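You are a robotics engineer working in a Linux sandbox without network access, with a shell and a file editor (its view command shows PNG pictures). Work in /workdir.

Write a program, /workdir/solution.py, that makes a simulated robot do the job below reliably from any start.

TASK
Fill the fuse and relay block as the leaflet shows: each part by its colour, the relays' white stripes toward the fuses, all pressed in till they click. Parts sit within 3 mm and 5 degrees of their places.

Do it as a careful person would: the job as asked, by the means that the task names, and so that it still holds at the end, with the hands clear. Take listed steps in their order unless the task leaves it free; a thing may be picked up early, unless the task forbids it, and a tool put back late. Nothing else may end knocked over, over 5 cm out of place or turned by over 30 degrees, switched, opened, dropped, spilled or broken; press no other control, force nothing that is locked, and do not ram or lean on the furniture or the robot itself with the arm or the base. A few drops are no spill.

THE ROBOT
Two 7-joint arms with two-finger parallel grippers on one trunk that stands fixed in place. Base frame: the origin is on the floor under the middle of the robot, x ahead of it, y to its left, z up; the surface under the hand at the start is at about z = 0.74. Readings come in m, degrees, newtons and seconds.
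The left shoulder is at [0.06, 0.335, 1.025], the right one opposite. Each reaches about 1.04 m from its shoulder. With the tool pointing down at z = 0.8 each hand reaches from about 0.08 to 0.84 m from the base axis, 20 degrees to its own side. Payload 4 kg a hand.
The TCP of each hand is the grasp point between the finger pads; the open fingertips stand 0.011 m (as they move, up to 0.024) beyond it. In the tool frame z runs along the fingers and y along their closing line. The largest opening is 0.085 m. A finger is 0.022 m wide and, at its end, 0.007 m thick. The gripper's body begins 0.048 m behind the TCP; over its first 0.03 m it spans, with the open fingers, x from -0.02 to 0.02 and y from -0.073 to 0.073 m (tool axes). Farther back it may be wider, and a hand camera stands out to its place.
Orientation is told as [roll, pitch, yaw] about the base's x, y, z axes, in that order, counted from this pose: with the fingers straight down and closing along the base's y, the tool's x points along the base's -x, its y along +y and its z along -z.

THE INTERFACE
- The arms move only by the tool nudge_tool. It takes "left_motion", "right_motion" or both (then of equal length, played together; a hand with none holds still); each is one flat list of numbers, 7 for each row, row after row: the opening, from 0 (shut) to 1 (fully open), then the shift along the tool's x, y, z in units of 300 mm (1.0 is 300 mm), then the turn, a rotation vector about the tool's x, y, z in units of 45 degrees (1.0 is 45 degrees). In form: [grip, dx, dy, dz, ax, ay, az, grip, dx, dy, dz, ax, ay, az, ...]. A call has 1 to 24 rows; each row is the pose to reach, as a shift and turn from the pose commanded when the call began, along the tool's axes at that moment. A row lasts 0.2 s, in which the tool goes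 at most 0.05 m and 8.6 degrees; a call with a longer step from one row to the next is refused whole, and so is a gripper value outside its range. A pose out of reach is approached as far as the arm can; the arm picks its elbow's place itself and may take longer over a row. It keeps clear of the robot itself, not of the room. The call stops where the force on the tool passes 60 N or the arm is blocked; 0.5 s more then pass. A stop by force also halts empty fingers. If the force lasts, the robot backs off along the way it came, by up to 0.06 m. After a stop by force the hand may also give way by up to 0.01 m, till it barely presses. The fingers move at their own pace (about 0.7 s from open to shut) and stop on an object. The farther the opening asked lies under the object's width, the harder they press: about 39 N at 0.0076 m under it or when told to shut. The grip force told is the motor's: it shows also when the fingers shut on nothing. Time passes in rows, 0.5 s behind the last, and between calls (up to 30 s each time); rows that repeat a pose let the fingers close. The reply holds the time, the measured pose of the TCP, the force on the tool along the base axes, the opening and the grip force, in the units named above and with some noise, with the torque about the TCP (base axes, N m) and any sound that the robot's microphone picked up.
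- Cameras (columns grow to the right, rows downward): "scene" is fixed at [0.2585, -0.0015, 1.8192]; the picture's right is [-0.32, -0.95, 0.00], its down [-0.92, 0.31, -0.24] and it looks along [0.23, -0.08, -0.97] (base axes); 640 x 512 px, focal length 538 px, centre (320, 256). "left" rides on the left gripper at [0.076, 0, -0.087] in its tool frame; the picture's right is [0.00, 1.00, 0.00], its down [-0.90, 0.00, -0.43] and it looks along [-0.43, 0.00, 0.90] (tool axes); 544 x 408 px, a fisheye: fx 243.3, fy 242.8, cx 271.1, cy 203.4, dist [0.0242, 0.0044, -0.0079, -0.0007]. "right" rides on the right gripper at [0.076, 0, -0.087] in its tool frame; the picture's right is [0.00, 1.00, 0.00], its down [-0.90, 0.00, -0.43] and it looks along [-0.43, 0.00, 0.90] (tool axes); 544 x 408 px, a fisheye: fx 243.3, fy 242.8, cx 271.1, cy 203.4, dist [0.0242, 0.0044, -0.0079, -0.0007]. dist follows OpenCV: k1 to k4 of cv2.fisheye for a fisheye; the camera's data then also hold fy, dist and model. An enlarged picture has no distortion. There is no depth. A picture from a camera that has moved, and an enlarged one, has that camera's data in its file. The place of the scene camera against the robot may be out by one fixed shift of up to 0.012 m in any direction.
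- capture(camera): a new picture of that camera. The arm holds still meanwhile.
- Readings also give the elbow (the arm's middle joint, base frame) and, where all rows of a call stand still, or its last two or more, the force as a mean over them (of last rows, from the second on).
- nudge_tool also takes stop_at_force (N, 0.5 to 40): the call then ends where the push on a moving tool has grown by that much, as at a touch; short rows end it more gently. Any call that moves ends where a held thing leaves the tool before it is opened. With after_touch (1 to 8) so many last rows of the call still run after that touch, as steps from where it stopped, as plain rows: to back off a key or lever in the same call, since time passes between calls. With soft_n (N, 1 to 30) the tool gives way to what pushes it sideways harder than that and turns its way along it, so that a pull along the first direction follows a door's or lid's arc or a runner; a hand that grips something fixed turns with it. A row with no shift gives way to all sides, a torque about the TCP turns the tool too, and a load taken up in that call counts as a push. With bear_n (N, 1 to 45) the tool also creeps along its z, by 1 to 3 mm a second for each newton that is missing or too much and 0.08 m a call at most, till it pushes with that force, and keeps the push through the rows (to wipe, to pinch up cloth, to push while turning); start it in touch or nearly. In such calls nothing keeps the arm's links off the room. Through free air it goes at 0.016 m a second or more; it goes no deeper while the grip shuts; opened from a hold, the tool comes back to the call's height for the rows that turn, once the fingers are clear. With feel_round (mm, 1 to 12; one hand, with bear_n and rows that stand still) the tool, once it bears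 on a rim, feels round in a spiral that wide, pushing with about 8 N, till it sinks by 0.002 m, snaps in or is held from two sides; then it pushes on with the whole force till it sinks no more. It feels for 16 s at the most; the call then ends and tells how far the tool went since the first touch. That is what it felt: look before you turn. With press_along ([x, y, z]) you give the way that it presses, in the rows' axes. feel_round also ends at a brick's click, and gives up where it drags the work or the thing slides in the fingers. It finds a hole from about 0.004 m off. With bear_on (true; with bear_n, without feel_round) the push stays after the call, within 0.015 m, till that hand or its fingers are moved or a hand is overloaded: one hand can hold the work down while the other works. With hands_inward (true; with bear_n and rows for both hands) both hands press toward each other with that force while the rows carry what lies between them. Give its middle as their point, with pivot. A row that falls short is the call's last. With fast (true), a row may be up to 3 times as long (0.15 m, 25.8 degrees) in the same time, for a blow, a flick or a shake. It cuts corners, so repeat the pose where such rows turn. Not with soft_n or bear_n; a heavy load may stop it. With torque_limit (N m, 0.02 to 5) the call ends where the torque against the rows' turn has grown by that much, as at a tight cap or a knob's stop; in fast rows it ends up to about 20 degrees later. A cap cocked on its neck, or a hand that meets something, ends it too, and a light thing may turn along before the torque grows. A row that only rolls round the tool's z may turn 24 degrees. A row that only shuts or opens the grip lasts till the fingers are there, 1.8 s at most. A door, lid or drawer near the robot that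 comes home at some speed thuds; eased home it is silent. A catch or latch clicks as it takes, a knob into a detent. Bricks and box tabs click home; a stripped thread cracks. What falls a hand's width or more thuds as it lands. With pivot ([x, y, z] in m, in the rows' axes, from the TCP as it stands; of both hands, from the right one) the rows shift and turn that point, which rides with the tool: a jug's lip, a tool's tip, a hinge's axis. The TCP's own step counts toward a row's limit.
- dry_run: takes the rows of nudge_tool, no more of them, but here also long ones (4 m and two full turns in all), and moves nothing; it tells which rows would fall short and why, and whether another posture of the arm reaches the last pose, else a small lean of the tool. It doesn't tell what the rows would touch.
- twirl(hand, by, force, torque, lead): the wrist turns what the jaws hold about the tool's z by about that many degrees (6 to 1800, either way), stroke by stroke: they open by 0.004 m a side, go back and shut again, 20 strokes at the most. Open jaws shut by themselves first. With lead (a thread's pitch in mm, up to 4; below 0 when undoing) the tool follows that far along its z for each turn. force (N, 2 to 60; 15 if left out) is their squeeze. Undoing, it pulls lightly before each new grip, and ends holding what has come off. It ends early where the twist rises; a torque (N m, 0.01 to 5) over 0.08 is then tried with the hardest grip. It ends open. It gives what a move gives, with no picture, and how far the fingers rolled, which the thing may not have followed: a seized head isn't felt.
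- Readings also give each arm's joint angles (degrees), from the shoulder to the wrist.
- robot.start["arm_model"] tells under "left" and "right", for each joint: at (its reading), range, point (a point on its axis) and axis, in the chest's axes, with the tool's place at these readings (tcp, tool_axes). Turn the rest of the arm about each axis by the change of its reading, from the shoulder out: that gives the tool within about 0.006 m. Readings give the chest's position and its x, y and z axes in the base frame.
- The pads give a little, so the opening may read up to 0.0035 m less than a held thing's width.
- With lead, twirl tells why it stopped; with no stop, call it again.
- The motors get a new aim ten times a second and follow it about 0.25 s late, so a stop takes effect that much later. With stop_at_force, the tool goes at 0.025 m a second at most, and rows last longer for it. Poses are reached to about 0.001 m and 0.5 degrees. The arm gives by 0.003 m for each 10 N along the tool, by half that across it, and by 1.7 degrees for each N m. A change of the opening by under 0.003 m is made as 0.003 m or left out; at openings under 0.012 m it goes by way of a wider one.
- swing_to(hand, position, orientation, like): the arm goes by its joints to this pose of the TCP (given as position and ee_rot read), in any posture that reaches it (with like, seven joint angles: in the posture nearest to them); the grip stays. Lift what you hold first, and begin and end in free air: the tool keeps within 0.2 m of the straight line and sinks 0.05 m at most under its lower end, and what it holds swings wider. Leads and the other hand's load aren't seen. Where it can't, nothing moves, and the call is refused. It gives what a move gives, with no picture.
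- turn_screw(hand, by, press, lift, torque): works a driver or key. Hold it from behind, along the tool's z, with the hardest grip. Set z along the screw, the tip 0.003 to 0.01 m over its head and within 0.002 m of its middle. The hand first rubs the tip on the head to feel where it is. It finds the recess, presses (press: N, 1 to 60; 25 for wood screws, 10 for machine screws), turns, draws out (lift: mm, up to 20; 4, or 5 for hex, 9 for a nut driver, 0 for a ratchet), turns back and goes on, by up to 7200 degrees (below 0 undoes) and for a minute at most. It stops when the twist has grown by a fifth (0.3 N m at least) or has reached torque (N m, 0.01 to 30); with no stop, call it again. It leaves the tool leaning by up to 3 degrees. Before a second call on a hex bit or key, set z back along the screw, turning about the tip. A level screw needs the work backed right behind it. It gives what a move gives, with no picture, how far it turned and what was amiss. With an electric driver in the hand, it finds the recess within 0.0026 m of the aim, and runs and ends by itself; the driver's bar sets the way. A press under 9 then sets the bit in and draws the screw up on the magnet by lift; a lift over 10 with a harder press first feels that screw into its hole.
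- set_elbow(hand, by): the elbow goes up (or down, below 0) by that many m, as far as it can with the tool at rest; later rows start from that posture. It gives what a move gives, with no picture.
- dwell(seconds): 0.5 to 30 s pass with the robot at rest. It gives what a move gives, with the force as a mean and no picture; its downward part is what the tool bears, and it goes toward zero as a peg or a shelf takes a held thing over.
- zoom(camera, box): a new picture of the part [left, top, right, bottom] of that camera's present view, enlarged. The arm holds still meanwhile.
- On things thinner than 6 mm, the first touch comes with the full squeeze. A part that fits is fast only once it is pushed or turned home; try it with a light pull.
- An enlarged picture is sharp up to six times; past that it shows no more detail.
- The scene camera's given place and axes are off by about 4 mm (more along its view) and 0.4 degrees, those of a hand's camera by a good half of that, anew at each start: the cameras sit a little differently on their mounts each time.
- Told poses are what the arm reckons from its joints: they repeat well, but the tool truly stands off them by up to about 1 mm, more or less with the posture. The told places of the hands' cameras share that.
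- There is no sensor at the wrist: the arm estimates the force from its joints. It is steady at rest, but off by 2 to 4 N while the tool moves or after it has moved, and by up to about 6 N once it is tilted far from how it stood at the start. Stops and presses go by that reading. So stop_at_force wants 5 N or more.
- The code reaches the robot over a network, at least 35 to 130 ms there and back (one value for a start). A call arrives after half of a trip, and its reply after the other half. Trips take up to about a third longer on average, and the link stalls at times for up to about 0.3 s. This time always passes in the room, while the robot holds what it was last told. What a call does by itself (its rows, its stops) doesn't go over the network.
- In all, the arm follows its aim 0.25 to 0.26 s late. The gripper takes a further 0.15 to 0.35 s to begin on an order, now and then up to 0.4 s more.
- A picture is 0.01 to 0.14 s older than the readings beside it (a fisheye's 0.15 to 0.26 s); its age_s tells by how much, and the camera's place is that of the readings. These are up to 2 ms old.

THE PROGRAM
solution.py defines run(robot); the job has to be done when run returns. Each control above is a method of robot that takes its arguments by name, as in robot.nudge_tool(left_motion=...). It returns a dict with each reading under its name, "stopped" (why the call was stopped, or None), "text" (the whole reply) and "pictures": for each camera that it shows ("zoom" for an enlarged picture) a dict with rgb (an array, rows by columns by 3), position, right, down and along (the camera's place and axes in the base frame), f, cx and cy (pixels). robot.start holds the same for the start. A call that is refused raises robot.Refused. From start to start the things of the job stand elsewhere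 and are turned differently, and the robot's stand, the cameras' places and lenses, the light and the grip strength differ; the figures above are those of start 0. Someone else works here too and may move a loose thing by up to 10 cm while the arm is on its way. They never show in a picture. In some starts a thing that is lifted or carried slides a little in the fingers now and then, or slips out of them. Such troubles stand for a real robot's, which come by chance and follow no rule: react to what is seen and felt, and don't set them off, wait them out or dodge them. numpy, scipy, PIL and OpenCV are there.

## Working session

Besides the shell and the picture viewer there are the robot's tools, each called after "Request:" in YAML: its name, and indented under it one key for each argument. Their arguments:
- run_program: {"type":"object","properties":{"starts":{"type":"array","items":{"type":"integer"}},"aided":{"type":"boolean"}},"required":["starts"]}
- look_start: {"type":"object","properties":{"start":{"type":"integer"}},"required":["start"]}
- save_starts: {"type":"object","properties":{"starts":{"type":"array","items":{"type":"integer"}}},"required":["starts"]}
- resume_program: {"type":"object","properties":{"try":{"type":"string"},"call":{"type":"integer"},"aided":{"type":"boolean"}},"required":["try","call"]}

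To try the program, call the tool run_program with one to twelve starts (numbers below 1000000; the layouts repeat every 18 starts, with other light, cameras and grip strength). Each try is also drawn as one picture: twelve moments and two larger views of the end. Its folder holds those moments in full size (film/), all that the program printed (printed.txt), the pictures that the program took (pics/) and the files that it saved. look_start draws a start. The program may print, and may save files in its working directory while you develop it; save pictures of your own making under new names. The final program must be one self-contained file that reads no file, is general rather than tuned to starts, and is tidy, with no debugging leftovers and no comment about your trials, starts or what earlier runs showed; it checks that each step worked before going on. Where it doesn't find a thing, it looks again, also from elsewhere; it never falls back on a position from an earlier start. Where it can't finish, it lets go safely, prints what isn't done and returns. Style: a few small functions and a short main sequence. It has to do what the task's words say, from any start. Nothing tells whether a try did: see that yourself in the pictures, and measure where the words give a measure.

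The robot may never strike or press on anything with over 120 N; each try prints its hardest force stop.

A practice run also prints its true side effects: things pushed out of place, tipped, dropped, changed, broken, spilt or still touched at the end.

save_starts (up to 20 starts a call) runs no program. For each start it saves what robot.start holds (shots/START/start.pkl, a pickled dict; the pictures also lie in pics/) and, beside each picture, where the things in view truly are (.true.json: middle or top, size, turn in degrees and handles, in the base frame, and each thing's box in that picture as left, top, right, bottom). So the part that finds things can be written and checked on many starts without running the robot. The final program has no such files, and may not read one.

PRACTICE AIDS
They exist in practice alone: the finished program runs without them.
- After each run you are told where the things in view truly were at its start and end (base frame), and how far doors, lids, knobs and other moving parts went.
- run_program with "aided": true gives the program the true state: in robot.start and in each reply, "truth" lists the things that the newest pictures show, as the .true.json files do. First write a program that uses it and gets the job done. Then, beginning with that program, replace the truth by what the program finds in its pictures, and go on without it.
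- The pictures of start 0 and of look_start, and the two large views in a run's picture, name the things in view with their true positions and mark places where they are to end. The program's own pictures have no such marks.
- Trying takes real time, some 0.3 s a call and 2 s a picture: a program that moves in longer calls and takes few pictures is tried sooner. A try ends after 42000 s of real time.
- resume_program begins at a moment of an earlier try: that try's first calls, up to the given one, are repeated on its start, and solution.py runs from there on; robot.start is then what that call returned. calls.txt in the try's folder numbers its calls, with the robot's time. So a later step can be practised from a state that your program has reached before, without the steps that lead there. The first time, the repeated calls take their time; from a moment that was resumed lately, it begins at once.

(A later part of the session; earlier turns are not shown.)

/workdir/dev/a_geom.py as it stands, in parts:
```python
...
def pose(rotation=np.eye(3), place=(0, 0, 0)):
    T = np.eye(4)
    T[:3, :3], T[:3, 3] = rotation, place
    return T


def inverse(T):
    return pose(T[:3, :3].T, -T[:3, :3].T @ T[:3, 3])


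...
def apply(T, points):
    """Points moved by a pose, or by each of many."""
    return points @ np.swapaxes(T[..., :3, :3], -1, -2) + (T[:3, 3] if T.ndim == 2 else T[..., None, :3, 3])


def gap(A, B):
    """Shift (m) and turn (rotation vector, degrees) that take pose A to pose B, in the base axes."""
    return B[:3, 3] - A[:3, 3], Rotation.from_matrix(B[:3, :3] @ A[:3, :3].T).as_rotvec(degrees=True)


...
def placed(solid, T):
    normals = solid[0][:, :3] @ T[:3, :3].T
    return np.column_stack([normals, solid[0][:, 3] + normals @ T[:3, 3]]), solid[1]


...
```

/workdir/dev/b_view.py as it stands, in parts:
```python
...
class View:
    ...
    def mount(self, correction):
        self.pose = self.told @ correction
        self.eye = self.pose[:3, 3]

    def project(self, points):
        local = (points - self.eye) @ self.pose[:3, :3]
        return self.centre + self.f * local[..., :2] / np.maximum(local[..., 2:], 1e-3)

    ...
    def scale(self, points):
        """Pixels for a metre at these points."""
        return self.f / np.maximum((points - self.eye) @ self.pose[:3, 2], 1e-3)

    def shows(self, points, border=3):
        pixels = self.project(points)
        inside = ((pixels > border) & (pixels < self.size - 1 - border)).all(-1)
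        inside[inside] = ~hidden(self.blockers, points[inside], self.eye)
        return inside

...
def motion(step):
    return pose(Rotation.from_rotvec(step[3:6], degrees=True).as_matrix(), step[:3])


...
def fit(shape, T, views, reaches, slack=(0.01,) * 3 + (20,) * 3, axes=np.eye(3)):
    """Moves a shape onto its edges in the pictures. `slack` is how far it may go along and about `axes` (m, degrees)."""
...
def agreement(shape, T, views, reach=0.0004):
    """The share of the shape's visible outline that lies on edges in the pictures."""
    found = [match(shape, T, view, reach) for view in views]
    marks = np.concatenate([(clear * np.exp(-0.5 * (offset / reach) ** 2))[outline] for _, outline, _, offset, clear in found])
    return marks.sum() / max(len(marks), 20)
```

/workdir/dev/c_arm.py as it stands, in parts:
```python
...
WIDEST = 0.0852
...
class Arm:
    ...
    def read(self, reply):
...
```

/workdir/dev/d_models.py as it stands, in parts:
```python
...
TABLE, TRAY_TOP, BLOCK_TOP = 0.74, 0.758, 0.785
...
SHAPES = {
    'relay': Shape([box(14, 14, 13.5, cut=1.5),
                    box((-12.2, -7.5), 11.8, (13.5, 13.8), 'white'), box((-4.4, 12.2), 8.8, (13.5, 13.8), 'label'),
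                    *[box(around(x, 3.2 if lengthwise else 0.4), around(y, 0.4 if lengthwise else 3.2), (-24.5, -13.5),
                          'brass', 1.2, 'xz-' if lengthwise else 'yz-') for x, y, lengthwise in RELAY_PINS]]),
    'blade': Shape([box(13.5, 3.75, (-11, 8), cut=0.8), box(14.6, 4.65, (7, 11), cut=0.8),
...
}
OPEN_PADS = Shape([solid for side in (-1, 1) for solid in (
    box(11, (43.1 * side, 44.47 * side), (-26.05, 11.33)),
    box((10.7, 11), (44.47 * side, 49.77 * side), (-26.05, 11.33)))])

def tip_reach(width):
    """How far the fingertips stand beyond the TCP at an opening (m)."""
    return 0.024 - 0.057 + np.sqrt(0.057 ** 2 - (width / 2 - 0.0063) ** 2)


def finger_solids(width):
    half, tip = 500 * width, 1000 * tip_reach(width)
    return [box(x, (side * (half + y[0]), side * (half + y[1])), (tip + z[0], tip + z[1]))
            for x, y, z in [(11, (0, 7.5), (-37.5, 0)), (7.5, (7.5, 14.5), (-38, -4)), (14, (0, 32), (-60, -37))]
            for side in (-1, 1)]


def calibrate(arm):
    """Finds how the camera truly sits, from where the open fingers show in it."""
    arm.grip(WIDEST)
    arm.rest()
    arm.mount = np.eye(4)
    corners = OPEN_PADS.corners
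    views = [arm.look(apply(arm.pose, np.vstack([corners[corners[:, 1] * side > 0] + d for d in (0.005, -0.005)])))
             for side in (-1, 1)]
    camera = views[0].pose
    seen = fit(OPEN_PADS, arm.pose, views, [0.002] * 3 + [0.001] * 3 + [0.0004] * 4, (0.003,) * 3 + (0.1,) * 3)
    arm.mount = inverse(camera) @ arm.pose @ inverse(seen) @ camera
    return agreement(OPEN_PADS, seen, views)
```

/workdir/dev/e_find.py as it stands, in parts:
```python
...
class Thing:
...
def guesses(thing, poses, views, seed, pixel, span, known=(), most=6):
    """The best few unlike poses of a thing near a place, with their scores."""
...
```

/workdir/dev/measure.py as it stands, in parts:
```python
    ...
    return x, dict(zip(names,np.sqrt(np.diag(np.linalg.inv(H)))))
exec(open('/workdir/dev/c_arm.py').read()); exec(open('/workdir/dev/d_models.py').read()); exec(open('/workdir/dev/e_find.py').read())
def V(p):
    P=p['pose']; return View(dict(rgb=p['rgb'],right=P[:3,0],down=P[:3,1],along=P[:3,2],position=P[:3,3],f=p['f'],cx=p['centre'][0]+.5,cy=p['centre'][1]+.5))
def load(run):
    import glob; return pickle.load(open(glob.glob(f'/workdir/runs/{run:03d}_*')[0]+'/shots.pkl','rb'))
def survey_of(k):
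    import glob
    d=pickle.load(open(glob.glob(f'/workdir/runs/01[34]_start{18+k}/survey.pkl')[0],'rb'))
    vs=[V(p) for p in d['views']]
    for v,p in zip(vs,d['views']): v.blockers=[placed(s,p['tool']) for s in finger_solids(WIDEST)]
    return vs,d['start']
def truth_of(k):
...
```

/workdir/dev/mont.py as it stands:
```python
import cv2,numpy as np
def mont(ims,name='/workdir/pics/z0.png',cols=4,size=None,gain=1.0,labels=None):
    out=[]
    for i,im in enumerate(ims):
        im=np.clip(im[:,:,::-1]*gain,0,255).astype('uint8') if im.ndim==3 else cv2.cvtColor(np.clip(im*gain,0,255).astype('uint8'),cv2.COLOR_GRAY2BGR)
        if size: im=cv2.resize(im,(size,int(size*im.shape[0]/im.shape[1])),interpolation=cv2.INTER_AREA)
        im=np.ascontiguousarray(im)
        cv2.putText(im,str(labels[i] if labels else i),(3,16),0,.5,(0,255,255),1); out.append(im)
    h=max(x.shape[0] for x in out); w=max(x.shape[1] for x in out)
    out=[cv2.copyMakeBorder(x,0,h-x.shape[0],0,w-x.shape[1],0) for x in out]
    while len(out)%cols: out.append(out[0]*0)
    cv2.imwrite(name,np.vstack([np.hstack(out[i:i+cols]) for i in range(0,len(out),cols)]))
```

Request:
run_program:
  starts: [36,37,38,39,40,41,42,43,44]
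  aided: true

```text
start 36: the program ran to its end; ended at 110 s after 82 calls; force stops 0; side effects: none; picture: runs/015_start36/film.png
truly, at the start (base frame, m): black cube relay middle [0.549, 0.368, 0.754], turned -132.0 degrees; blue cube relay middle [0.711, 0.345, 0.754], turned -122.0 degrees; grey cube relay middle [0.591, 0.19, 0.766], turned -91.0 degrees; black cube relay middle [0.647, 0.189, 0.766], turned -91.0 degrees; blue cube relay middle [0.646, 0.133, 0.766], turned -91.0 degrees; yellow blade fuse middle [0.536, -0.387, 0.763], turned -84.0 degrees; red blade fuse middle [0.726, -0.437, 0.744], turned -136.0 degrees; green blade fuse middle [0.697, -0.26, 0.744], turned -3.0 degrees; orange blade fuse middle [0.542, -0.442, 0.763], turned -84.0 degrees; yellow blade fuse middle [0.674, -0.367, 0.744], turned -1.0 degrees; blue blade fuse middle [0.46, -0.171, 0.744], turned 147.0 degrees; green cartridge fuse middle [0.501, -0.434, 0.765], turned 162.0 degrees; pink cartridge fuse middle [0.586, 0.118, 0.765], turned -12.0 degrees; yellow cartridge fuse middle [0.503, 0.095, 0.747], turned 81.0 degrees; pink cartridge fuse middle [0.438, -0.294, 0.747], turned 46.0 degrees; red cartridge fuse middle [0.479, -0.37, 0.765], turned 1.0 degrees
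truly, at the end (base frame, m): black cube relay middle [0.549, 0.368, 0.754], turned -132.0 degrees; blue cube relay middle [0.711, 0.345, 0.754], turned -122.0 degrees; grey cube relay middle [0.591, 0.19, 0.766], turned -91.0 degrees; black cube relay middle [0.647, 0.189, 0.766], turned -91.0 degrees; blue cube relay middle [0.646, 0.133, 0.766], turned -91.0 degrees; yellow blade fuse middle [0.536, -0.387, 0.763], turned -84.0 degrees; red blade fuse middle [0.726, -0.437, 0.744], turned -136.0 degrees; orange blade fuse middle [0.542, -0.442, 0.763], turned -84.0 degrees; yellow blade fuse middle [0.674, -0.367, 0.744], turned -1.0 degrees; blue blade fuse middle [0.46, -0.171, 0.744], turned 147.0 degrees; green cartridge fuse middle [0.501, -0.434, 0.765], turned 162.0 degrees; pink cartridge fuse middle [0.586, 0.118, 0.765], turned -12.0 degrees; yellow cartridge fuse middle [0.503, 0.095, 0.747], turned 81.0 degrees; pink cartridge fuse middle [0.438, -0.294, 0.747], turned 46.0 degrees; red cartridge fuse middle [0.479, -0.37, 0.765], turned 1.0 degrees; white harness plug middle [0.699, -0.141, 0.75], turned 29.0 degrees
None (array([-0.0005, -0.0006,  0.    ]), array([0.2, 0. , 0. ])) [  32.6   60.6   -4.5   15.3    3.9  104.1 -123.9] [  29.   66.  -72.   11.   68.  111. -130.] inf 35.8
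0.8425349585138939 [ 0.5844 -0.0556  0.785 ]
None (array([ 0.0007, -0.0021,  0.0017]), array([ 0.1955,  0.2486, -0.4997])) [  41.    71.5  -79.4    2.1 -101.3 -107.8  -23.7] [0. 0. 0. 0. 0. 0. 0.] inf 49.2
None (array([-0.0004, -0.0003,  0.0001]), array([-0.2   , -0.0002, -0.1   ])) [  34.8   60.4   12.3   15.4  -11.2  104.4 -121.4] [  39.   66.   72.   11.  -68.  111. -117.] inf 85.8
110.1

start 37: the program ran to its end; ended at 103 s after 82 calls; force stops 0; side effects: none; picture: runs/015_start37/film.png
truly, at the start (base frame, m): black cube relay middle [0.586, 0.529, 0.754], turned -157.0 degrees; blue cube relay middle [0.768, 0.446, 0.754], turned 61.0 degrees; grey cube relay middle [0.562, 0.42, 0.766], turned -91.0 degrees; black cube relay middle [0.685, 0.409, 0.754], turned 124.0 degrees; blue cube relay middle [0.617, 0.363, 0.766], turned -91.0 degrees; yellow blade fuse middle [0.547, -0.156, 0.763], turned -90.0 degrees; red blade fuse middle [0.798, -0.213, 0.744], turned -53.0 degrees; green blade fuse middle [0.703, -0.055, 0.744], turned -156.0 degrees; orange blade fuse middle [0.487, -0.328, 0.744], turned -69.0 degrees; yellow blade fuse middle [0.827, -0.147, 0.744], turned 25.0 degrees; blue blade fuse middle [0.547, -0.1, 0.763], turned -90.0 degrees; green cartridge fuse middle [0.487, -0.269, 0.747], turned -176.0 degrees; pink cartridge fuse middle [0.548, 0.339, 0.765], turned -34.0 degrees; yellow cartridge fuse middle [0.511, 0.348, 0.765], turned 16.0 degrees; pink cartridge fuse middle [0.472, -0.115, 0.765], turned 147.0 degrees; red cartridge fuse middle [0.491, -0.156, 0.772], turned -90.0 degrees
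truly, at the end (base frame, m): black cube relay middle [0.586, 0.529, 0.754], turned -157.0 degrees; blue cube relay middle [0.768, 0.446, 0.754], turned 61.0 degrees; grey cube relay middle [0.562, 0.42, 0.766], turned -91.0 degrees; black cube relay middle [0.685, 0.409, 0.754], turned 124.0 degrees; blue cube relay middle [0.617, 0.363, 0.766], turned -91.0 degrees; yellow blade fuse middle [0.547, -0.156, 0.763], turned -90.0 degrees; red blade fuse middle [0.798, -0.213, 0.744], turned -53.0 degrees; green blade fuse middle [0.703, -0.055, 0.744], turned -156.0 degrees; orange blade fuse middle [0.487, -0.328, 0.744], turned -69.0 degrees; yellow blade fuse middle [0.827, -0.147, 0.744], turned 25.0 degrees; blue blade fuse middle [0.547, -0.1, 0.763], turned -90.0 degrees; green cartridge fuse middle [0.487, -0.269, 0.747], turned -176.0 degrees; pink cartridge fuse middle [0.548, 0.339, 0.765], turned -34.0 degrees; yellow cartridge fuse middle [0.511, 0.348, 0.765], turned 16.0 degrees; pink cartridge fuse middle [0.472, -0.115, 0.765], turned 147.0 degrees; red cartridge fuse middle [0.491, -0.156, 0.772], turned -90.0 degrees
None (array([ 0.0003,  0.0005, -0.0002]), array([0.0003, 0.2   , 0.2   ])) [  35.    60.    11.6   16.2  -10.2  103.9 -121.4] [  29.   66.  -72.   11.   68.  111. -130.] inf 28.8
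0.8818090451066461 [0.5865 0.1424 0.785 ]
None (array([ 0.0007, -0.0003, -0.001 ]), array([-0.0007,  0.4   , -0.2   ])) [  40.3   61.    50.2   18.1  -44.4  106.3 -115.7] [  39.   66.   72.   11.  -68.  111. -118.] inf 71.4
None (array([ 0.0003,  0.0041, -0.0003]), array([-4.6529,  2.8679,  2.7695])) [  42.8   69.5    9.6    2.2  169.1 -103.   -25.6] [0. 0. 0. 0. 0. 0. 0.] inf 88.5
out of reach (array([-0.0517, -0.3817,  0.0263]), array([ 12.2479,  66.7446, -40.5587])) [  -7.    62.9  -85.7  145.   -49.  -105.7   -2.9] [-13.  18.  13.  93.  -4.  69. -63.] 0.01 103.3
103.3

start 38: the program crashed; ended at 81 s after 73 calls; force stops 0; side effects: none; picture: runs/015_start38/film.png
truly, at the start (base frame, m): black cube relay middle [0.585, 0.411, 0.766], turned -90.0 degrees; blue cube relay middle [0.809, 0.366, 0.754], turned 178.0 degrees; grey cube relay middle [0.585, 0.355, 0.766], turned -90.0 degrees; black cube relay middle [0.733, 0.359, 0.754], turned -57.0 degrees; blue cube relay middle [0.713, 0.29, 0.754], turned -112.0 degrees; yellow blade fuse middle [0.604, -0.203, 0.763], turned -96.0 degrees; red blade fuse middle [0.654, -0.264, 0.763], turned -96.0 degrees; green blade fuse middle [0.665, -0.153, 0.763], turned -96.0 degrees; orange blade fuse middle [0.596, -0.38, 0.744], turned -85.0 degrees; yellow blade fuse middle [0.66, -0.209, 0.763], turned -96.0 degrees; blue blade fuse middle [0.609, -0.147, 0.763], turned -96.0 degrees; green cartridge fuse middle [0.5, -0.331, 0.747], turned -4.0 degrees; pink cartridge fuse middle [0.621, 0.277, 0.765], turned 163.0 degrees; yellow cartridge fuse middle [0.493, 0.245, 0.749], turned -103.0 degrees; pink cartridge fuse middle [0.546, -0.131, 0.765], turned -46.0 degrees; red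 cartridge fuse middle [0.456, -0.179, 0.747], turned -33.0 degrees
truly, at the end (base frame, m): black cube relay middle [0.585, 0.411, 0.766], turned -90.0 degrees; blue cube relay middle [0.809, 0.366, 0.754], turned 178.0 degrees; grey cube relay middle [0.585, 0.355, 0.766], turned -90.0 degrees; black cube relay middle [0.733, 0.359, 0.754], turned -57.0 degrees; blue cube relay middle [0.713, 0.29, 0.754], turned -112.0 degrees; yellow blade fuse middle [0.604, -0.203, 0.763], turned -96.0 degrees; red blade fuse middle [0.654, -0.264, 0.763], turned -96.0 degrees; green blade fuse middle [0.665, -0.153, 0.763], turned -96.0 degrees; orange blade fuse middle [0.596, -0.38, 0.744], turned -85.0 degrees; yellow blade fuse middle [0.66, -0.209, 0.763], turned -96.0 degrees; blue blade fuse middle [0.609, -0.147, 0.763], turned -96.0 degrees; green cartridge fuse middle [0.5, -0.331, 0.747], turned -4.0 degrees; pink cartridge fuse middle [0.621, 0.277, 0.765], turned 163.0 degrees; yellow cartridge fuse middle [0.493, 0.245, 0.749], turned -103.0 degrees; pink cartridge fuse middle [0.546, -0.131, 0.765], turned -46.0 degrees; red cartridge fuse middle [0.456, -0.179, 0.747], turned -33.0 degrees
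None (array([-0.0006,  0.0001,  0.0005]), array([-0.1002,  0.0998, -0.1999])) [  37.1   60.6   28.9   15.8  -25.7  105.3 -119.4] [  29.   66.  -72.   11.   68.  111. -130.] inf 29.8
0.1931941453281976 [1.0546 0.23   0.785 ]
out of reach (array([ 0.1102,  0.0513, -0.0104]), array([-14.7915,  57.6675, -16.7693])) [  26.4   84.8 -134.4    7.6 -176.1   67.3  143.7] [0. 0. 0. 0. 0. 0. 0.] inf 41.2
out of reach (array([ 0.026 ,  0.078 , -0.0047]), array([ 79.4747,  51.9762, -70.984 ])) [ -17.5   89.9  -78.2   64.5 -175.4   35.5  143.8] [0. 0. 0. 0. 0. 0. 0.] inf 46.6
None (array([ 0.0001,  0.0001, -0.0001]), array([0.0002, 0.1   , 0.2   ])) [  36.9   60.3   27.2   16.2  -24.2  105.  -119.5] [  39.   66.   72.   11.  -68.  111. -118.] inf 72.0
Traceback (most recent call last):
  File "solution.py", line 779, in run
    G=tool(yaw*s,0,[c[0]+dx,c[1]+dy*s,.96]); go(A,G); A.rest()
                                             ~~^^^^^
  File "solution.py", line 756, in go
    q,c=A.chain.posture([G],A.angles); r=A.follow(A.route(G,q))
                                         ~~~~~~~~^^^^^^^^^^^^^^
  File "solution.py", line 376, in follow
    stopped = self.play(steps, **options)['stopped']
              ~~~~~~~~~^^^^^^^^^^^^^^^^^^
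  File "solution.py", line 364, in play
    return self.read(self.robot.nudge_tool(**{f'{self.name}_motion': np.ravel(rows).tolist()}, **options))
                     ~~~~~~~~~~~~~~~~~~~~~^^^^^^^^^^^^^^^^^^^^^^^^^^^^^^^^^^^^^^^^^^^^^^^^^^^^^^^^^^^^^^^
  File "solution.py", line 705, in f
    r=getattr(s.robot,n)(**k)
Refused: row 1 steps farther than a row can; nothing moved

start 39: the program ran to its end; ended at 112 s after 83 calls; force stops 0; side effects: none; picture: runs/015_start39/film.png
truly, at the start (base frame, m): black cube relay middle [0.522, 0.507, 0.754], turned 129.0 degrees; blue cube relay middle [0.724, 0.469, 0.754], turned 159.0 degrees; grey cube relay middle [0.585, 0.355, 0.766], turned -90.0 degrees; black cube relay middle [0.776, 0.353, 0.754], turned -28.0 degrees; blue cube relay middle [0.705, 0.251, 0.754], turned 160.0 degrees; yellow blade fuse middle [0.516, -0.193, 0.763], turned -86.0 degrees; red blade fuse middle [0.805, -0.161, 0.744], turned 143.0 degrees; green blade fuse middle [0.69, -0.101, 0.744], turned -71.0 degrees; orange blade fuse middle [0.676, -0.346, 0.744], turned -173.0 degrees; yellow blade fuse middle [0.702, -0.188, 0.744], turned 103.0 degrees; blue blade fuse middle [0.484, -0.091, 0.744], turned -44.0 degrees; green cartridge fuse middle [0.402, -0.261, 0.747], turned -152.0 degrees; pink cartridge fuse middle [0.626, 0.307, 0.765], turned -78.0 degrees; yellow cartridge fuse middle [0.503, 0.325, 0.765], turned -24.0 degrees; pink cartridge fuse middle [0.407, -0.158, 0.749], turned 137.0 degrees; red cartridge fuse middle [0.419, -0.196, 0.749], turned -142.0 degrees
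truly, at the end (base frame, m): black cube relay middle [0.522, 0.507, 0.754], turned 129.0 degrees; blue cube relay middle [0.724, 0.469, 0.754], turned 159.0 degrees; grey cube relay middle [0.585, 0.355, 0.766], turned -90.0 degrees; black cube relay middle [0.776, 0.353, 0.754], turned -28.0 degrees; blue cube relay middle [0.705, 0.251, 0.754], turned 160.0 degrees; yellow blade fuse middle [0.516, -0.193, 0.763], turned -86.0 degrees; red blade fuse middle [0.805, -0.161, 0.744], turned 143.0 degrees; green blade fuse middle [0.69, -0.101, 0.744], turned -71.0 degrees; orange blade fuse middle [0.676, -0.346, 0.744], turned -173.0 degrees; yellow blade fuse middle [0.702, -0.188, 0.744], turned 103.0 degrees; blue blade fuse middle [0.484, -0.091, 0.744], turned -44.0 degrees; green cartridge fuse middle [0.402, -0.261, 0.747], turned -152.0 degrees; pink cartridge fuse middle [0.626, 0.307, 0.765], turned -78.0 degrees; yellow cartridge fuse middle [0.503, 0.325, 0.765], turned -24.0 degrees; pink cartridge fuse middle [0.407, -0.158, 0.749], turned 137.0 degrees; red cartridge fuse middle [0.419, -0.196, 0.749], turned -142.0 degrees
None (array([0.0007, 0.0009, 0.0007]), array([-0.1002, -0.0998,  0.1999])) [  32.5   61.3   -8.6   14.1    7.8  104.9 -124.4] [  29.   66.  -72.   11.   68.  111. -130.] inf 35.9
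0.7530159824178079 [0.5834 0.0977 0.785 ]
None (array([0.0002, 0.0003, 0.0004]), array([ 0.0002, -0.1   , -0.2   ])) [  36.4   60.7   24.5   15.3  -22.1  105.4 -119.7] [  38.   66.   72.   10.  -68.  111. -118.] inf 80.3
None (array([ 0.0004, -0.0002, -0.0002]), array([-0.0599, -0.1281,  0.1001])) [  44.9   69.6   92.8    6.5   89.5 -110.6  -18.1] [0. 0. 0. 0. 0. 0. 0.] inf 95.9
out of reach (array([-0.0478, -0.3353,  0.0254]), array([ 22.1496,  62.1985, -36.617 ])) [ 25.   25.  -26.  145.  -54.3 -65.3 -32. ] [-13.  19.  13.  93.  -4.  69. -63.] 0.01 112.2
112.2

start 40: the program ran to its end; ended at 108 s after 83 calls; force stops 0; side effects: none; picture: runs/015_start40/film.png
truly, at the start (base frame, m): black cube relay middle [0.604, 0.339, 0.766], turned -84.0 degrees; blue cube relay middle [0.681, 0.443, 0.754], turned 120.0 degrees; grey cube relay middle [0.609, 0.283, 0.766], turned -84.0 degrees; black cube relay middle [0.745, 0.262, 0.754], turned 146.0 degrees; blue cube relay middle [0.771, 0.199, 0.754], turned -52.0 degrees; yellow blade fuse middle [0.635, -0.265, 0.763], turned -90.0 degrees; red blade fuse middle [0.772, -0.34, 0.744], turned 171.0 degrees; green blade fuse middle [0.683, -0.161, 0.745], turned 108.0 degrees; orange blade fuse middle [0.502, -0.311, 0.744], turned 64.0 degrees; yellow blade fuse middle [0.881, -0.221, 0.744], turned 22.0 degrees; blue blade fuse middle [0.644, -0.159, 0.744], turned 132.0 degrees; green cartridge fuse middle [0.582, -0.381, 0.747], turned -180.0 degrees; pink cartridge fuse middle [0.642, 0.243, 0.765], turned -86.0 degrees; yellow cartridge fuse middle [0.489, 0.195, 0.747], turned 157.0 degrees; pink cartridge fuse middle [0.546, -0.162, 0.747], turned 144.0 degrees; red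 cartridge fuse middle [0.519, -0.29, 0.75], turned -102.0 degrees
truly, at the end (base frame, m): black cube relay middle [0.604, 0.339, 0.766], turned -84.0 degrees; blue cube relay middle [0.681, 0.443, 0.754], turned 120.0 degrees; grey cube relay middle [0.609, 0.283, 0.766], turned -84.0 degrees; black cube relay middle [0.745, 0.262, 0.754], turned 146.0 degrees; blue cube relay middle [0.771, 0.199, 0.754], turned -52.0 degrees; yellow blade fuse middle [0.635, -0.265, 0.763], turned -90.0 degrees; red blade fuse middle [0.772, -0.34, 0.744], turned 171.0 degrees; green blade fuse middle [0.683, -0.161, 0.745], turned 108.0 degrees; orange blade fuse middle [0.502, -0.311, 0.744], turned 64.0 degrees; yellow blade fuse middle [0.881, -0.221, 0.744], turned 22.0 degrees; blue blade fuse middle [0.644, -0.159, 0.744], turned 132.0 degrees; green cartridge fuse middle [0.582, -0.381, 0.747], turned -180.0 degrees; pink cartridge fuse middle [0.642, 0.243, 0.765], turned -86.0 degrees; yellow cartridge fuse middle [0.489, 0.195, 0.747], turned 157.0 degrees; pink cartridge fuse middle [0.546, -0.162, 0.747], turned 144.0 degrees; red cartridge fuse middle [0.519, -0.29, 0.75], turned -102.0 degrees
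None (array([-0.0001,  0.0003, -0.0003]), array([-0.0999,  0.1001,  0.1001])) [  31.6   61.4  -16.4   14.3   15.   104.8 -125.6] [  29.   66.  -72.   11.   68.  111. -130.] inf 35.5
0.7770356007892971 [0.6331 0.0447 0.785 ]
None (array([-0.0009,  0.0001,  0.0002]), array([ 0.1535, -0.1626,  0.1998])) [ 25.6  63.4 -39.8  22.3  35.1  98.9 160.4] [ 29.  61. -21.  22.  19.  98. 163.] 2.02 48.7
None (array([0.0001, 0.    , 0.0003]), array([0.0001, 0.1   , 0.1   ])) [  38.8   60.9   41.6   16.7  -37.1  106.  -117.4] [  39.   66.   72.   11.  -68.  111. -118.] inf 79.4
None (array([ 0.0019,  0.0007, -0.0001]), array([-0.7681,  0.3606,  0.2969])) [  37.1   69.9  108.3    2.2   72.  -110.1  -15.3] [0. 0. 0. 0. 0. 0. 0.] inf 91.9
out of reach (array([-0.0777, -0.2967,  0.0257]), array([ 26.2547,  62.6545, -36.2804])) [ 16.7  27.7 -25.9 144.8 -47.6 -67.9 -30.2] [-13.  18.  13.  93.  -4.  69. -63.] 0.01 108.3
108.3

start 41: the program ran to its end; ended at 106 s after 82 calls; force stops 0; side effects: none; picture: runs/015_start41/film.png
truly, at the start (base frame, m): black cube relay middle [0.573, 0.384, 0.766], turned -86.0 degrees; blue cube relay middle [0.629, 0.387, 0.766], turned -86.0 degrees; grey cube relay middle [0.577, 0.328, 0.766], turned -86.0 degrees; black cube relay middle [0.633, 0.331, 0.766], turned -86.0 degrees; blue cube relay middle [0.636, 0.275, 0.766], turned -86.0 degrees; yellow blade fuse middle [0.585, -0.265, 0.763], turned -90.0 degrees; red blade fuse middle [0.737, -0.389, 0.744], turned -74.0 degrees; green blade fuse middle [0.641, -0.209, 0.763], turned -90.0 degrees; orange blade fuse middle [0.585, -0.321, 0.763], turned -90.0 degrees; yellow blade fuse middle [0.684, -0.145, 0.744], turned -92.0 degrees; blue blade fuse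 middle [0.601, -0.146, 0.744], turned 24.0 degrees; green cartridge fuse middle [0.444, -0.325, 0.747], turned 164.0 degrees; pink cartridge fuse middle [0.587, 0.186, 0.747], turned 89.0 degrees; yellow cartridge fuse middle [0.451, 0.162, 0.747], turned -154.0 degrees; pink cartridge fuse middle [0.486, -0.16, 0.747], turned -60.0 degrees; red cartridge fuse middle [0.467, -0.235, 0.747], turned 71.0 degrees
truly, at the end (base frame, m): black cube relay middle [0.573, 0.384, 0.766], turned -86.0 degrees; blue cube relay middle [0.629, 0.387, 0.766], turned -86.0 degrees; grey cube relay middle [0.577, 0.328, 0.766], turned -86.0 degrees; black cube relay middle [0.633, 0.331, 0.766], turned -86.0 degrees; blue cube relay middle [0.636, 0.275, 0.766], turned -86.0 degrees; yellow blade fuse middle [0.585, -0.265, 0.763], turned -90.0 degrees; red blade fuse middle [0.737, -0.389, 0.744], turned -74.0 degrees; green blade fuse middle [0.641, -0.209, 0.763], turned -90.0 degrees; orange blade fuse middle [0.585, -0.321, 0.763], turned -90.0 degrees; yellow blade fuse middle [0.684, -0.145, 0.744], turned -92.0 degrees; blue blade fuse middle [0.601, -0.146, 0.744], turned 24.0 degrees; green cartridge fuse middle [0.444, -0.325, 0.747], turned 164.0 degrees; pink cartridge fuse middle [0.587, 0.186, 0.747], turned 89.0 degrees; yellow cartridge fuse middle [0.451, 0.162, 0.747], turned -154.0 degrees; pink cartridge fuse middle [0.486, -0.16, 0.747], turned -60.0 degrees; red cartridge fuse middle [0.467, -0.235, 0.747], turned 71.0 degrees
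None (array([0.0004, 0.0005, 0.0003]), array([0.0002, 0.1   , 0.2   ])) [  35.    60.2   12.4   15.8  -11.   104.3 -121.3] [  29.   66.  -72.   11.   68.  111. -130.] inf 36.5
0.7278052104393349 [0.5843 0.0412 0.785 ]
None (array([-0.0003,  0.0006,  0.0008]), array([-0.0998,  0.2001,  0.1002])) [  37.3   60.2   29.5   16.9  -26.2  104.7 -118.8] [  39.   66.   72.   11.  -68.  111. -118.] inf 80.9
105.5

start 42: the program ran to its end; ended at 112 s after 83 calls; force stops 0; side effects: none; picture: runs/015_start42/film.png
truly, at the start (base frame, m): black cube relay middle [0.462, 0.342, 0.754], turned -99.0 degrees; blue cube relay middle [0.706, 0.228, 0.754], turned -97.0 degrees; grey cube relay middle [0.585, 0.205, 0.766], turned -90.0 degrees; black cube relay middle [0.641, 0.205, 0.766], turned -90.0 degrees; blue cube relay middle [0.698, 0.056, 0.754], turned -172.0 degrees; yellow blade fuse middle [0.585, -0.365, 0.763], turned -90.0 degrees; red blade fuse middle [0.661, -0.505, 0.744], turned -1.0 degrees; green blade fuse middle [0.667, -0.281, 0.763], turned 56.0 degrees; orange blade fuse middle [0.517, -0.506, 0.744], turned 59.0 degrees; yellow blade fuse middle [0.641, -0.365, 0.763], turned -90.0 degrees; blue blade fuse middle [0.585, -0.309, 0.763], turned -90.0 degrees; green cartridge fuse middle [0.458, -0.462, 0.747], turned 110.0 degrees; pink cartridge fuse middle [0.575, 0.108, 0.756], turned 1.0 degrees; yellow cartridge fuse middle [0.522, 0.17, 0.765], turned -98.0 degrees; pink cartridge fuse middle [0.486, -0.253, 0.747], turned 117.0 degrees; red cartridge fuse middle [0.451, -0.362, 0.747], turned -94.0 degrees
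truly, at the end (base frame, m): black cube relay middle [0.462, 0.342, 0.754], turned -99.0 degrees; blue cube relay middle [0.706, 0.228, 0.754], turned -97.0 degrees; grey cube relay middle [0.585, 0.205, 0.766], turned -90.0 degrees; black cube relay middle [0.641, 0.205, 0.766], turned -90.0 degrees; blue cube relay middle [0.698, 0.056, 0.754], turned -172.0 degrees; yellow blade fuse middle [0.585, -0.365, 0.763], turned -90.0 degrees; red blade fuse middle [0.661, -0.505, 0.744], turned -1.0 degrees; green blade fuse middle [0.667, -0.281, 0.763], turned 56.0 degrees; orange blade fuse middle [0.517, -0.506, 0.744], turned 59.0 degrees; yellow blade fuse middle [0.641, -0.365, 0.763], turned -90.0 degrees; blue blade fuse middle [0.585, -0.309, 0.763], turned -90.0 degrees; green cartridge fuse middle [0.458, -0.462, 0.747], turned 110.0 degrees; pink cartridge fuse middle [0.575, 0.108, 0.756], turned 1.0 degrees; yellow cartridge fuse middle [0.522, 0.17, 0.765], turned -98.0 degrees; pink cartridge fuse middle [0.486, -0.253, 0.747], turned 117.0 degrees; red cartridge fuse middle [0.451, -0.362, 0.747], turned -94.0 degrees
None (array([-0.0004, -0.0002,  0.0002]), array([-0.1999, -0.1002, -0.1002])) [  34.9   61.    13.5   13.9  -12.1  105.5 -121.6] [  29.   66.  -72.   11.   68.  111. -130.] inf 36.6
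0.7220105758936696 [ 0.5853 -0.0566  0.785 ]
None (array([ 0.0015, -0.002 , -0.0002]), array([ 0.2969,  0.5309, -0.4995])) [  41.9   69.    24.3    3.   156.2 -107.7  -21. ] [0. 0. 0. 0. 0. 0. 0.] inf 54.1
out of reach (array([-0.0506,  0.3584,  0.0257]), array([-12.4486,  63.4864,  40.0533])) [-12.7  56.9 -85.8 145.2 -53.1 -96.7  -3.8] [-13.  18.  13.  93.  -4.  69. -63.] 0.01 69.2
None (array([0.0006, 0.0004, 0.    ]), array([-0.2,  0. , -0. ])) [  35.5   59.7   16.2   16.9  -14.6  103.8 -120.7] [  39.   66.   72.   11.  -68.  111. -118.] inf 87.3
111.7

start 43: the program ran to its end; ended at 93 s after 80 calls; force stops 0; side effects: none; picture: runs/015_start43/film.png
truly, at the start (base frame, m): black cube relay middle [0.587, 0.341, 0.766], turned -80.0 degrees; blue cube relay middle [0.628, 0.452, 0.754], turned -11.0 degrees; grey cube relay middle [0.597, 0.286, 0.766], turned -80.0 degrees; black cube relay middle [0.749, 0.29, 0.754], turned -86.0 degrees; blue cube relay middle [0.769, 0.16, 0.754], turned -83.0 degrees; yellow blade fuse middle [0.635, -0.265, 0.763], turned -90.0 degrees; red blade fuse middle [0.691, -0.321, 0.763], turned -90.0 degrees; green blade fuse middle [0.773, -0.115, 0.744], turned 154.0 degrees; orange blade fuse middle [0.506, -0.407, 0.744], turned -79.0 degrees; yellow blade fuse middle [0.691, -0.265, 0.763], turned -90.0 degrees; blue blade fuse middle [0.635, -0.209, 0.763], turned -90.0 degrees; green cartridge fuse middle [0.544, -0.378, 0.749], turned 103.0 degrees; pink cartridge fuse middle [0.606, 0.231, 0.772], turned -80.0 degrees; yellow cartridge fuse middle [0.543, 0.227, 0.765], turned -42.0 degrees; pink cartridge fuse middle [0.582, -0.161, 0.747], turned 66.0 degrees; red cartridge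 fuse middle [0.48, -0.292, 0.747], turned 12.0 degrees
truly, at the end (base frame, m): black cube relay middle [0.587, 0.341, 0.766], turned -80.0 degrees; blue cube relay middle [0.628, 0.452, 0.754], turned -11.0 degrees; grey cube relay middle [0.597, 0.286, 0.766], turned -80.0 degrees; black cube relay middle [0.749, 0.29, 0.754], turned -86.0 degrees; blue cube relay middle [0.769, 0.16, 0.754], turned -83.0 degrees; yellow blade fuse middle [0.635, -0.265, 0.763], turned -90.0 degrees; red blade fuse middle [0.691, -0.321, 0.763], turned -90.0 degrees; green blade fuse middle [0.773, -0.115, 0.744], turned 154.0 degrees; orange blade fuse middle [0.506, -0.407, 0.744], turned -79.0 degrees; yellow blade fuse middle [0.691, -0.265, 0.763], turned -90.0 degrees; blue blade fuse middle [0.635, -0.209, 0.763], turned -90.0 degrees; green cartridge fuse middle [0.544, -0.378, 0.749], turned 103.0 degrees; pink cartridge fuse middle [0.606, 0.231, 0.772], turned -80.0 degrees; yellow cartridge fuse middle [0.543, 0.227, 0.765], turned -42.0 degrees; pink cartridge fuse middle [0.582, -0.161, 0.747], turned 66.0 degrees; red cartridge fuse middle [0.48, -0.292, 0.747], turned 12.0 degrees
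None (array([ 0.0006,  0.0012, -0.0002]), array([-0.0997,  0.1003,  0.4001])) [  38.    60.7   35.3   16.1  -31.5  105.8 -118. ] [  29.   66.  -72.   11.   68.  111. -130.] inf 29.7
0.9063602191929316 [0.636  0.0421 0.785 ]
out of reach (array([ 0.0166,  0.0067, -0.0354]), array([ 0.2342, -1.9756, 99.9854])) [ 33.   68.  -57.9   2.2  57.4 112.6 -94.9] [ 24.  68. -73.  19.  67. 106. 157.] inf 38.2
None (array([-0.0005, -0.0004, -0.0001]), array([0.101 , 0.2996, 0.3997])) [  35.6   60.1   16.1   16.1  -14.2  104.1 -121.3] [  39.   66.   72.   11.  -68.  111. -118.] inf 63.8
None (array([0.0013, 0.001 , 0.0007]), array([-0.6479,  0.6166,  0.2972])) [  37.    70.   109.6    2.5   71.  -109.9  -14.8] [0. 0. 0. 0. 0. 0. 0.] inf 76.4
out of reach (array([-0.0785, -0.2942,  0.0251]), array([ 26.6578,  63.1536, -36.1048])) [ 13.8  29.  -29.5 145.1 -47.7 -70.7 -29.3] [-13.  18.  13.  93.  -4.  69. -63.] 0.01 92.6
92.6

start 44: the program ran to its end; ended at 105 s after 82 calls; force stops 0; side effects: none; picture: runs/015_start44/film.png
truly, at the start (base frame, m): black cube relay middle [0.585, 0.261, 0.766], turned -90.0 degrees; blue cube relay middle [0.641, 0.261, 0.766], turned -90.0 degrees; grey cube relay middle [0.585, 0.205, 0.766], turned -90.0 degrees; black cube relay middle [0.641, 0.205, 0.766], turned -90.0 degrees; blue cube relay middle [0.641, 0.149, 0.766], turned -90.0 degrees; yellow blade fuse middle [0.585, -0.365, 0.763], turned -90.0 degrees; red blade fuse middle [0.548, -0.488, 0.744], turned 154.0 degrees; green blade fuse middle [0.641, -0.309, 0.763], turned -90.0 degrees; orange blade fuse middle [0.585, -0.421, 0.763], turned -90.0 degrees; yellow blade fuse middle [0.641, -0.365, 0.763], turned -90.0 degrees; blue blade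 fuse middle [0.591, -0.246, 0.744], turned -164.0 degrees; green cartridge fuse middle [0.433, -0.399, 0.747], turned 12.0 degrees; pink cartridge fuse middle [0.606, 0.083, 0.747], turned -49.0 degrees; yellow cartridge fuse middle [0.452, 0.084, 0.747], turned 176.0 degrees; pink cartridge fuse middle [0.429, -0.293, 0.747], turned -5.0 degrees; red cartridge fuse middle [0.456, -0.335, 0.747], turned -57.0 degrees
truly, at the end (base frame, m): black cube relay middle [0.585, 0.261, 0.766], turned -90.0 degrees; blue cube relay middle [0.641, 0.261, 0.766], turned -90.0 degrees; grey cube relay middle [0.585, 0.205, 0.766], turned -90.0 degrees; black cube relay middle [0.641, 0.205, 0.766], turned -90.0 degrees; blue cube relay middle [0.641, 0.149, 0.766], turned -90.0 degrees; yellow blade fuse middle [0.585, -0.365, 0.763], turned -90.0 degrees; red blade fuse middle [0.548, -0.488, 0.744], turned 154.0 degrees; green blade fuse middle [0.641, -0.309, 0.763], turned -90.0 degrees; orange blade fuse middle [0.585, -0.421, 0.763], turned -90.0 degrees; yellow blade fuse middle [0.641, -0.365, 0.763], turned -90.0 degrees; blue blade fuse middle [0.591, -0.246, 0.744], turned -164.0 degrees; green cartridge fuse middle [0.433, -0.399, 0.747], turned 12.0 degrees; pink cartridge fuse middle [0.606, 0.083, 0.747], turned -49.0 degrees; yellow cartridge fuse middle [0.452, 0.084, 0.747], turned 176.0 degrees; pink cartridge fuse middle [0.429, -0.293, 0.747], turned -5.0 degrees; red cartridge fuse middle [0.456, -0.335, 0.747], turned -57.0 degrees
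None (array([ 0.0005,  0.0005, -0.0002]), array([-0.0003,  0.2   , -0.2   ])) [  32.3   60.7   -9.8   15.3    9.   104.1 -125.1] [  29.   66.  -72.   11.   68.  111. -130.] inf 34.3
0.7373495107696181 [ 0.5851 -0.0593  0.785 ]
None (array([ 0.0019, -0.0021,  0.0008]), array([-0.1385,  1.1094, -1.1043])) [  42.    71.6  -84.5    1.6  -95.1 -107.6  -24.4] [0. 0. 0. 0. 0. 0. 0.] inf 48.0
None (array([ 0.0003, -0.0002,  0.    ]), array([ 0.1   ,  0.1   , -0.0001])) [  33.6   60.4    1.7   15.4   -1.3  104.1 -123.1] [  39.   66.   72.   11.  -68.  111. -118.] inf 82.2
105.3
```

```bash
cd /workdir/dev
cat > t6.py <<'E'
exec(open('measure.py').read())
import glob,time
from scipy.optimize import least_squares
F=pickle.load(open('fixed.pkl','rb'))
def calib(views,block):
    shape,marks=SHAPES['block'],[]
    for view in views:
        if view.shows(apply(block.pose,shape.points)).mean()>.25:
            T=guesses(block,np.array([pose(block.pose[:3,:3],BLOCK_TOP*Z)]),[view],block.pose[:3,3],.0015,6)[0][1]
            T=fit(shape,T,[view],[.0015,.001,.001,.0006,.0004,.0004],(.005,)*3+(1,)*3)
            if agreement(shape,T,[view])>.5:
                pts=shape.points[view.shows(apply(T,shape.points))][::5]
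                marks.append((view,pts,view.project(apply(T,pts))))
    def misses(x):
        T=block.pose@motion(np.array([*x[6:8],0,0,0,x[8]]))
        for view in views: view.mount(motion(x))
        return np.concatenate([((view.project(apply(T,pts))-px)/view.scale(apply(T,pts))[:,None]).ravel() for view,pts,px in marks])*1000
    r=least_squares(misses,np.zeros(9),x_scale=[.001]*3+[.1]*3+[.001,.001,.1],loss='soft_l1',f_scale=.3); x=r.x
    return motion(x),block.pose@motion(np.array([*x[6:8],0,0,0,x[8]])),x,len(marks),np.sqrt((misses(x)**2).mean())
ims=[]
for k in (0,1,3,4,5,6,7,8):
    d=pickle.load(open(f'/workdir/runs/015_start{36+k}/survey.pkl','rb'))
    p=F[k][0][2][:2,3]; B=pose(place=[.585 if p[0]<.61 else .635,min((-.056,.044,.094,.144),key=lambda y:abs(y-p[1])),BLOCK_TOP])
    for name in ('left','right'):
        P=[p for p in d['views'] if p['arm']==name]; vs=[V(p) for p in P]
        for v,p in zip(vs[2:],P[2:]): v.blockers=[placed(s,p['tool']) for s in finger_solids(WIDEST)]
        t0=time.time(); m,T,x,n,rms=calib(vs[2:],Thing('block','black',F[k][0][2]))
        for v in vs: v.mount(m)
        seen=fit(OPEN_PADS,P[0]['tool'],vs[:2],[.0008,.0006,.0004,.0003,.0003],(.003,)*3+(.1,)*3)
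        print(k,name[0],(x[:3]*1e3).round(1),x[3:6].round(2),n,round(rms,2),'block',(gap(B,T)[0]*1e3).round(1)[:2],round(gap(B,T)[1][2],2),'pads',((inverse(P[0]['tool'])@seen)[:3,3]*1e3).round(1),round(agreement(OPEN_PADS,seen,vs[:2],.0002),2),round(time.time()-t0,1))
E
python t6.py
```

```text
0 l [-0.1 -1.   1.9] [-0.24  0.15 -0.05] 5 0.06 block [ 0.1 -0.4] 0.01 pads [-0.2  0.2  0.1] 0.63 0.9
0 r [ 2.  -3.8  3.5] [-0.1  -0.09  0.03] 8 0.14 block [ 0.3 -0.8] -0.03 pads [ 0.4 -0.1 -0.1] 0.58 1.2
1 l [ 0.8 -1.4 -2. ] [-0.1  -0.11 -0.38] 8 0.12 block [ 0.7 -0.3] -0.01 pads [-0.1  0.1  0.3] 0.6 1.3
1 r [ 0.1  0.9 -1.6] [-0.15  0.02  0.07] 5 0.05 block [ 0.4 -0.2] -0.14 pads [-0.3 -0.4 -0.3] 0.64 0.8
3 l [1.5 2.1 5. ] [-0.1   0.04  0.  ] 8 0.14 block [ 0.  -0.6] -0.01 pads [-0.3  0.3 -0.2] 0.59 1.2
3 r [ 1.1  1.4 -5.4] [-0.2   0.02 -0.38] 5 0.05 block [-0.3  0.2] 0.2 pads [-0.5 -0.3  0.2] 0.57 0.9
4 l [ 1.4 -0.9  4.5] [0.04 0.1  0.32] 8 0.09 block [ 0.  -0.3] -0.01 pads [-0.1  0.2  0.2] 0.58 1.2
4 r [-0.5  1.8 -0.3] [0.16 0.1  0.04] 8 0.14 block [ 0.1 -0.1] -0.03 pads [-0.8  0.4  0.3] 0.46 1.3
5 l [-0.1 -0.5 -5.6] [-0.03  0.05 -0.37] 7 0.1 block [-1.  -0.3] 0.08 pads [ 0.2  0.1 -0.7] 0.62 1.1
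5 r [ 2.9 -1.7  1.4] [-0.11 -0.22 -0.07] 7 0.14 block [-1.2  0.8] -0.05 pads [-0.3  0.6 -0.1] 0.5 1.1
6 l [ 0.2  0.2 -5. ] [-0.19 -0.12 -0.08] 5 0.04 block [ 0.1 -0.6] -0.17 pads [-0.   0.  -0.1] 0.62 0.8
6 r [ 1.9 -1.1 -1.1] [-0.   -0.13  0.01] 8 0.12 block [-0.6 -0. ] 0.03 pads [-0.6  0.3  0. ] 0.57 1.3
7 l [ 0.5 -1.1  0.3] [ 0.16 -0.17 -0.09] 8 0.15 block [ 0.4 -0.1] -0.14 pads [ 0.2  0.1 -0. ] 0.62 1.4
7 r [-0.5  2.4 -0. ] [ 0.14  0.12 -0.12] 8 0.13 block [ 0.5 -0.8] -0.02 pads [-1.4  0.2  0.9] 0.57 1.2
8 l [ 0.5 -2.2 -5.5] [-0.07 -0.24  0.19] 5 0.06 block [-0.2  0. ] -0.3 pads [ 0.  -0.9 -0.3] 0.67 0.9
8 r [ 1.5 -1.2 -1.5] [0.09 0.11 0.29] 8 0.15 block [ 1.1 -1.1] -0.12 pads [-0.  -0.8 -0.2] 0.49 1.2
```

```bash
cd /workdir/dev; python - <<'E'
s=open('d_models.py').read()
a=s.index('OPEN_PADS = '); b=s.index('def tip_reach'); pads=s[a:b]
s=s[:a]+'\n\n'+s[b:s.index('def calibrate')].rstrip()+'\n'
open('d_models.py','w').write(s)
E
cat > t7.py <<'E'
# dev: cache calibrated survey views for the 18 layouts
exec(open('measure.py').read())
from scipy.optimize import least_squares
F=pickle.load(open('fixed.pkl','rb')); M={}
for k in range(18):
    vs,_=survey_of(k); p=F[k][0][2][:2,3]; B=pose(place=[.585 if p[0]<.61 else .635,min((-.056,.044,.094,.144),key=lambda y:abs(y-p[1])),BLOCK_TOP])
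    block=Thing('block','black',B); shape=SHAPES['block']; print(k,end=' ')
    for a in (0,1):
        views=vs[12*a:12*a+12]; marks=[]
        for view in views:
            if view.shows(apply(B,shape.points)).mean()>.15:
                T=guesses(block,np.array([pose(place=BLOCK_TOP*Z)]),[view],B[:3,3],.0015,6)[0][1]
                T=fit(shape,T,[view],[.0015,.001,.001,.0006,.0004,.0004],(.005,)*3+(1,)*3)
                if agreement(shape,T,[view])>.5:
                    pts=shape.points[view.shows(apply(T,shape.points))][::5]; marks.append((view,pts,view.project(apply(T,pts))))
        def misses(x):
            for view in views: view.mount(motion(x))
            return np.concatenate([((view.project(apply(B,pts))-px)/view.scale(apply(B,pts))[:,None]).ravel() for view,pts,px in marks]+[x/np.array([2]*3+[200]*3)])*1000
        x=least_squares(misses,np.zeros(6),x_scale=[.001]*3+[.1]*3).x; M[k,a]=motion(x); print(len(marks),(x[:3]*1e3).round(1),x[3:].round(2),end=' ')
    print()
pickle.dump(M,open('mounts.pkl','wb'))
E
python t7.py | tail -4
cat >> measure.py <<'E'
def survey(k):
    vs,st=survey_of(k); M=pickle.load(open('/workdir/dev/mounts.pkl','rb'))
    for i,v in enumerate(vs): v.mount(M[k,i//12])
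    return vs,st
E
grep -n "tilt\|90 \[" ../truth.txt | head -0; python - <<'E'
exec(open('/workdir/dev/measure.py').read())
for k in range(18):
    for t in truth_of(k):
        if t['tilt'] not in (0,90) or (t['tilt']==90 and min(abs(t['z'][0]-.74),abs(t['z'][0]-.758))>.001): print(k,t)
E
```

```text
14 3 [ 0.3 -0.2  0.2] [-0.03 -0.09  0.12] 3 [0.6 0.5 0.3] [ 0.09 -0.08  0.19] 
15 4 [-1.3 -0.4 -2.8] [ 0.07 -0.17  0.24] 3 [-0.3  0.3  0.2] [ 0.06 -0.09 -0.01] 
16 4 [-0.4  0.9 -0.3] [ 0.15  0.1  -0.15] 3 [0.1 0.6 0.2] [ 0.04 -0.02  0.04] 
17 4 [ 0.  -1.6  1.9] [-0.11  0.09  0.08] 2 [ 0.3  2.1 -0.6] [-0.   -0.05  0.05] 
4 {'colour': 'green', 'kind': 'blade', 'centre': array([ 0.683, -0.161,  0.745]), 'yaw': 108.0, 'tilt': 82.0, 'z': [0.738, 0.752]}
6 {'colour': 'pink', 'kind': 'cartridge', 'centre': array([0.575, 0.108, 0.756]), 'yaw': 1.0, 'tilt': 140.0, 'z': [0.74, 0.772]}
12 {'colour': 'green', 'kind': 'cartridge', 'centre': array([ 0.374, -0.305,  0.754]), 'yaw': -85.0, 'tilt': 180.0, 'z': [0.74, 0.769]}
13 {'colour': 'pink', 'kind': 'cartridge', 'centre': array([ 0.524, -0.263,  0.754]), 'yaw': 167.0, 'tilt': 180.0, 'z': [0.74, 0.769]}
14 {'colour': 'green', 'kind': 'cartridge', 'centre': array([ 0.529, -0.326,  0.754]), 'yaw': -79.0, 'tilt': 180.0, 'z': [0.74, 0.769]}
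14 {'colour': 'pink', 'kind': 'cartridge', 'centre': array([ 0.533, -0.244,  0.758]), 'yaw': -114.0, 'tilt': 125.0, 'z': [0.74, 0.775]}
15 {'colour': 'pink', 'kind': 'cartridge', 'centre': array([ 0.559, -0.144,  0.749]), 'yaw': 93.0, 'tilt': 83.0, 'z': [0.74, 0.758]}
16 {'colour': 'pink', 'kind': 'cartridge', 'centre': array([0.536, 0.187, 0.758]), 'yaw': 123.0, 'tilt': 69.0, 'z': [0.742, 0.774]}
```

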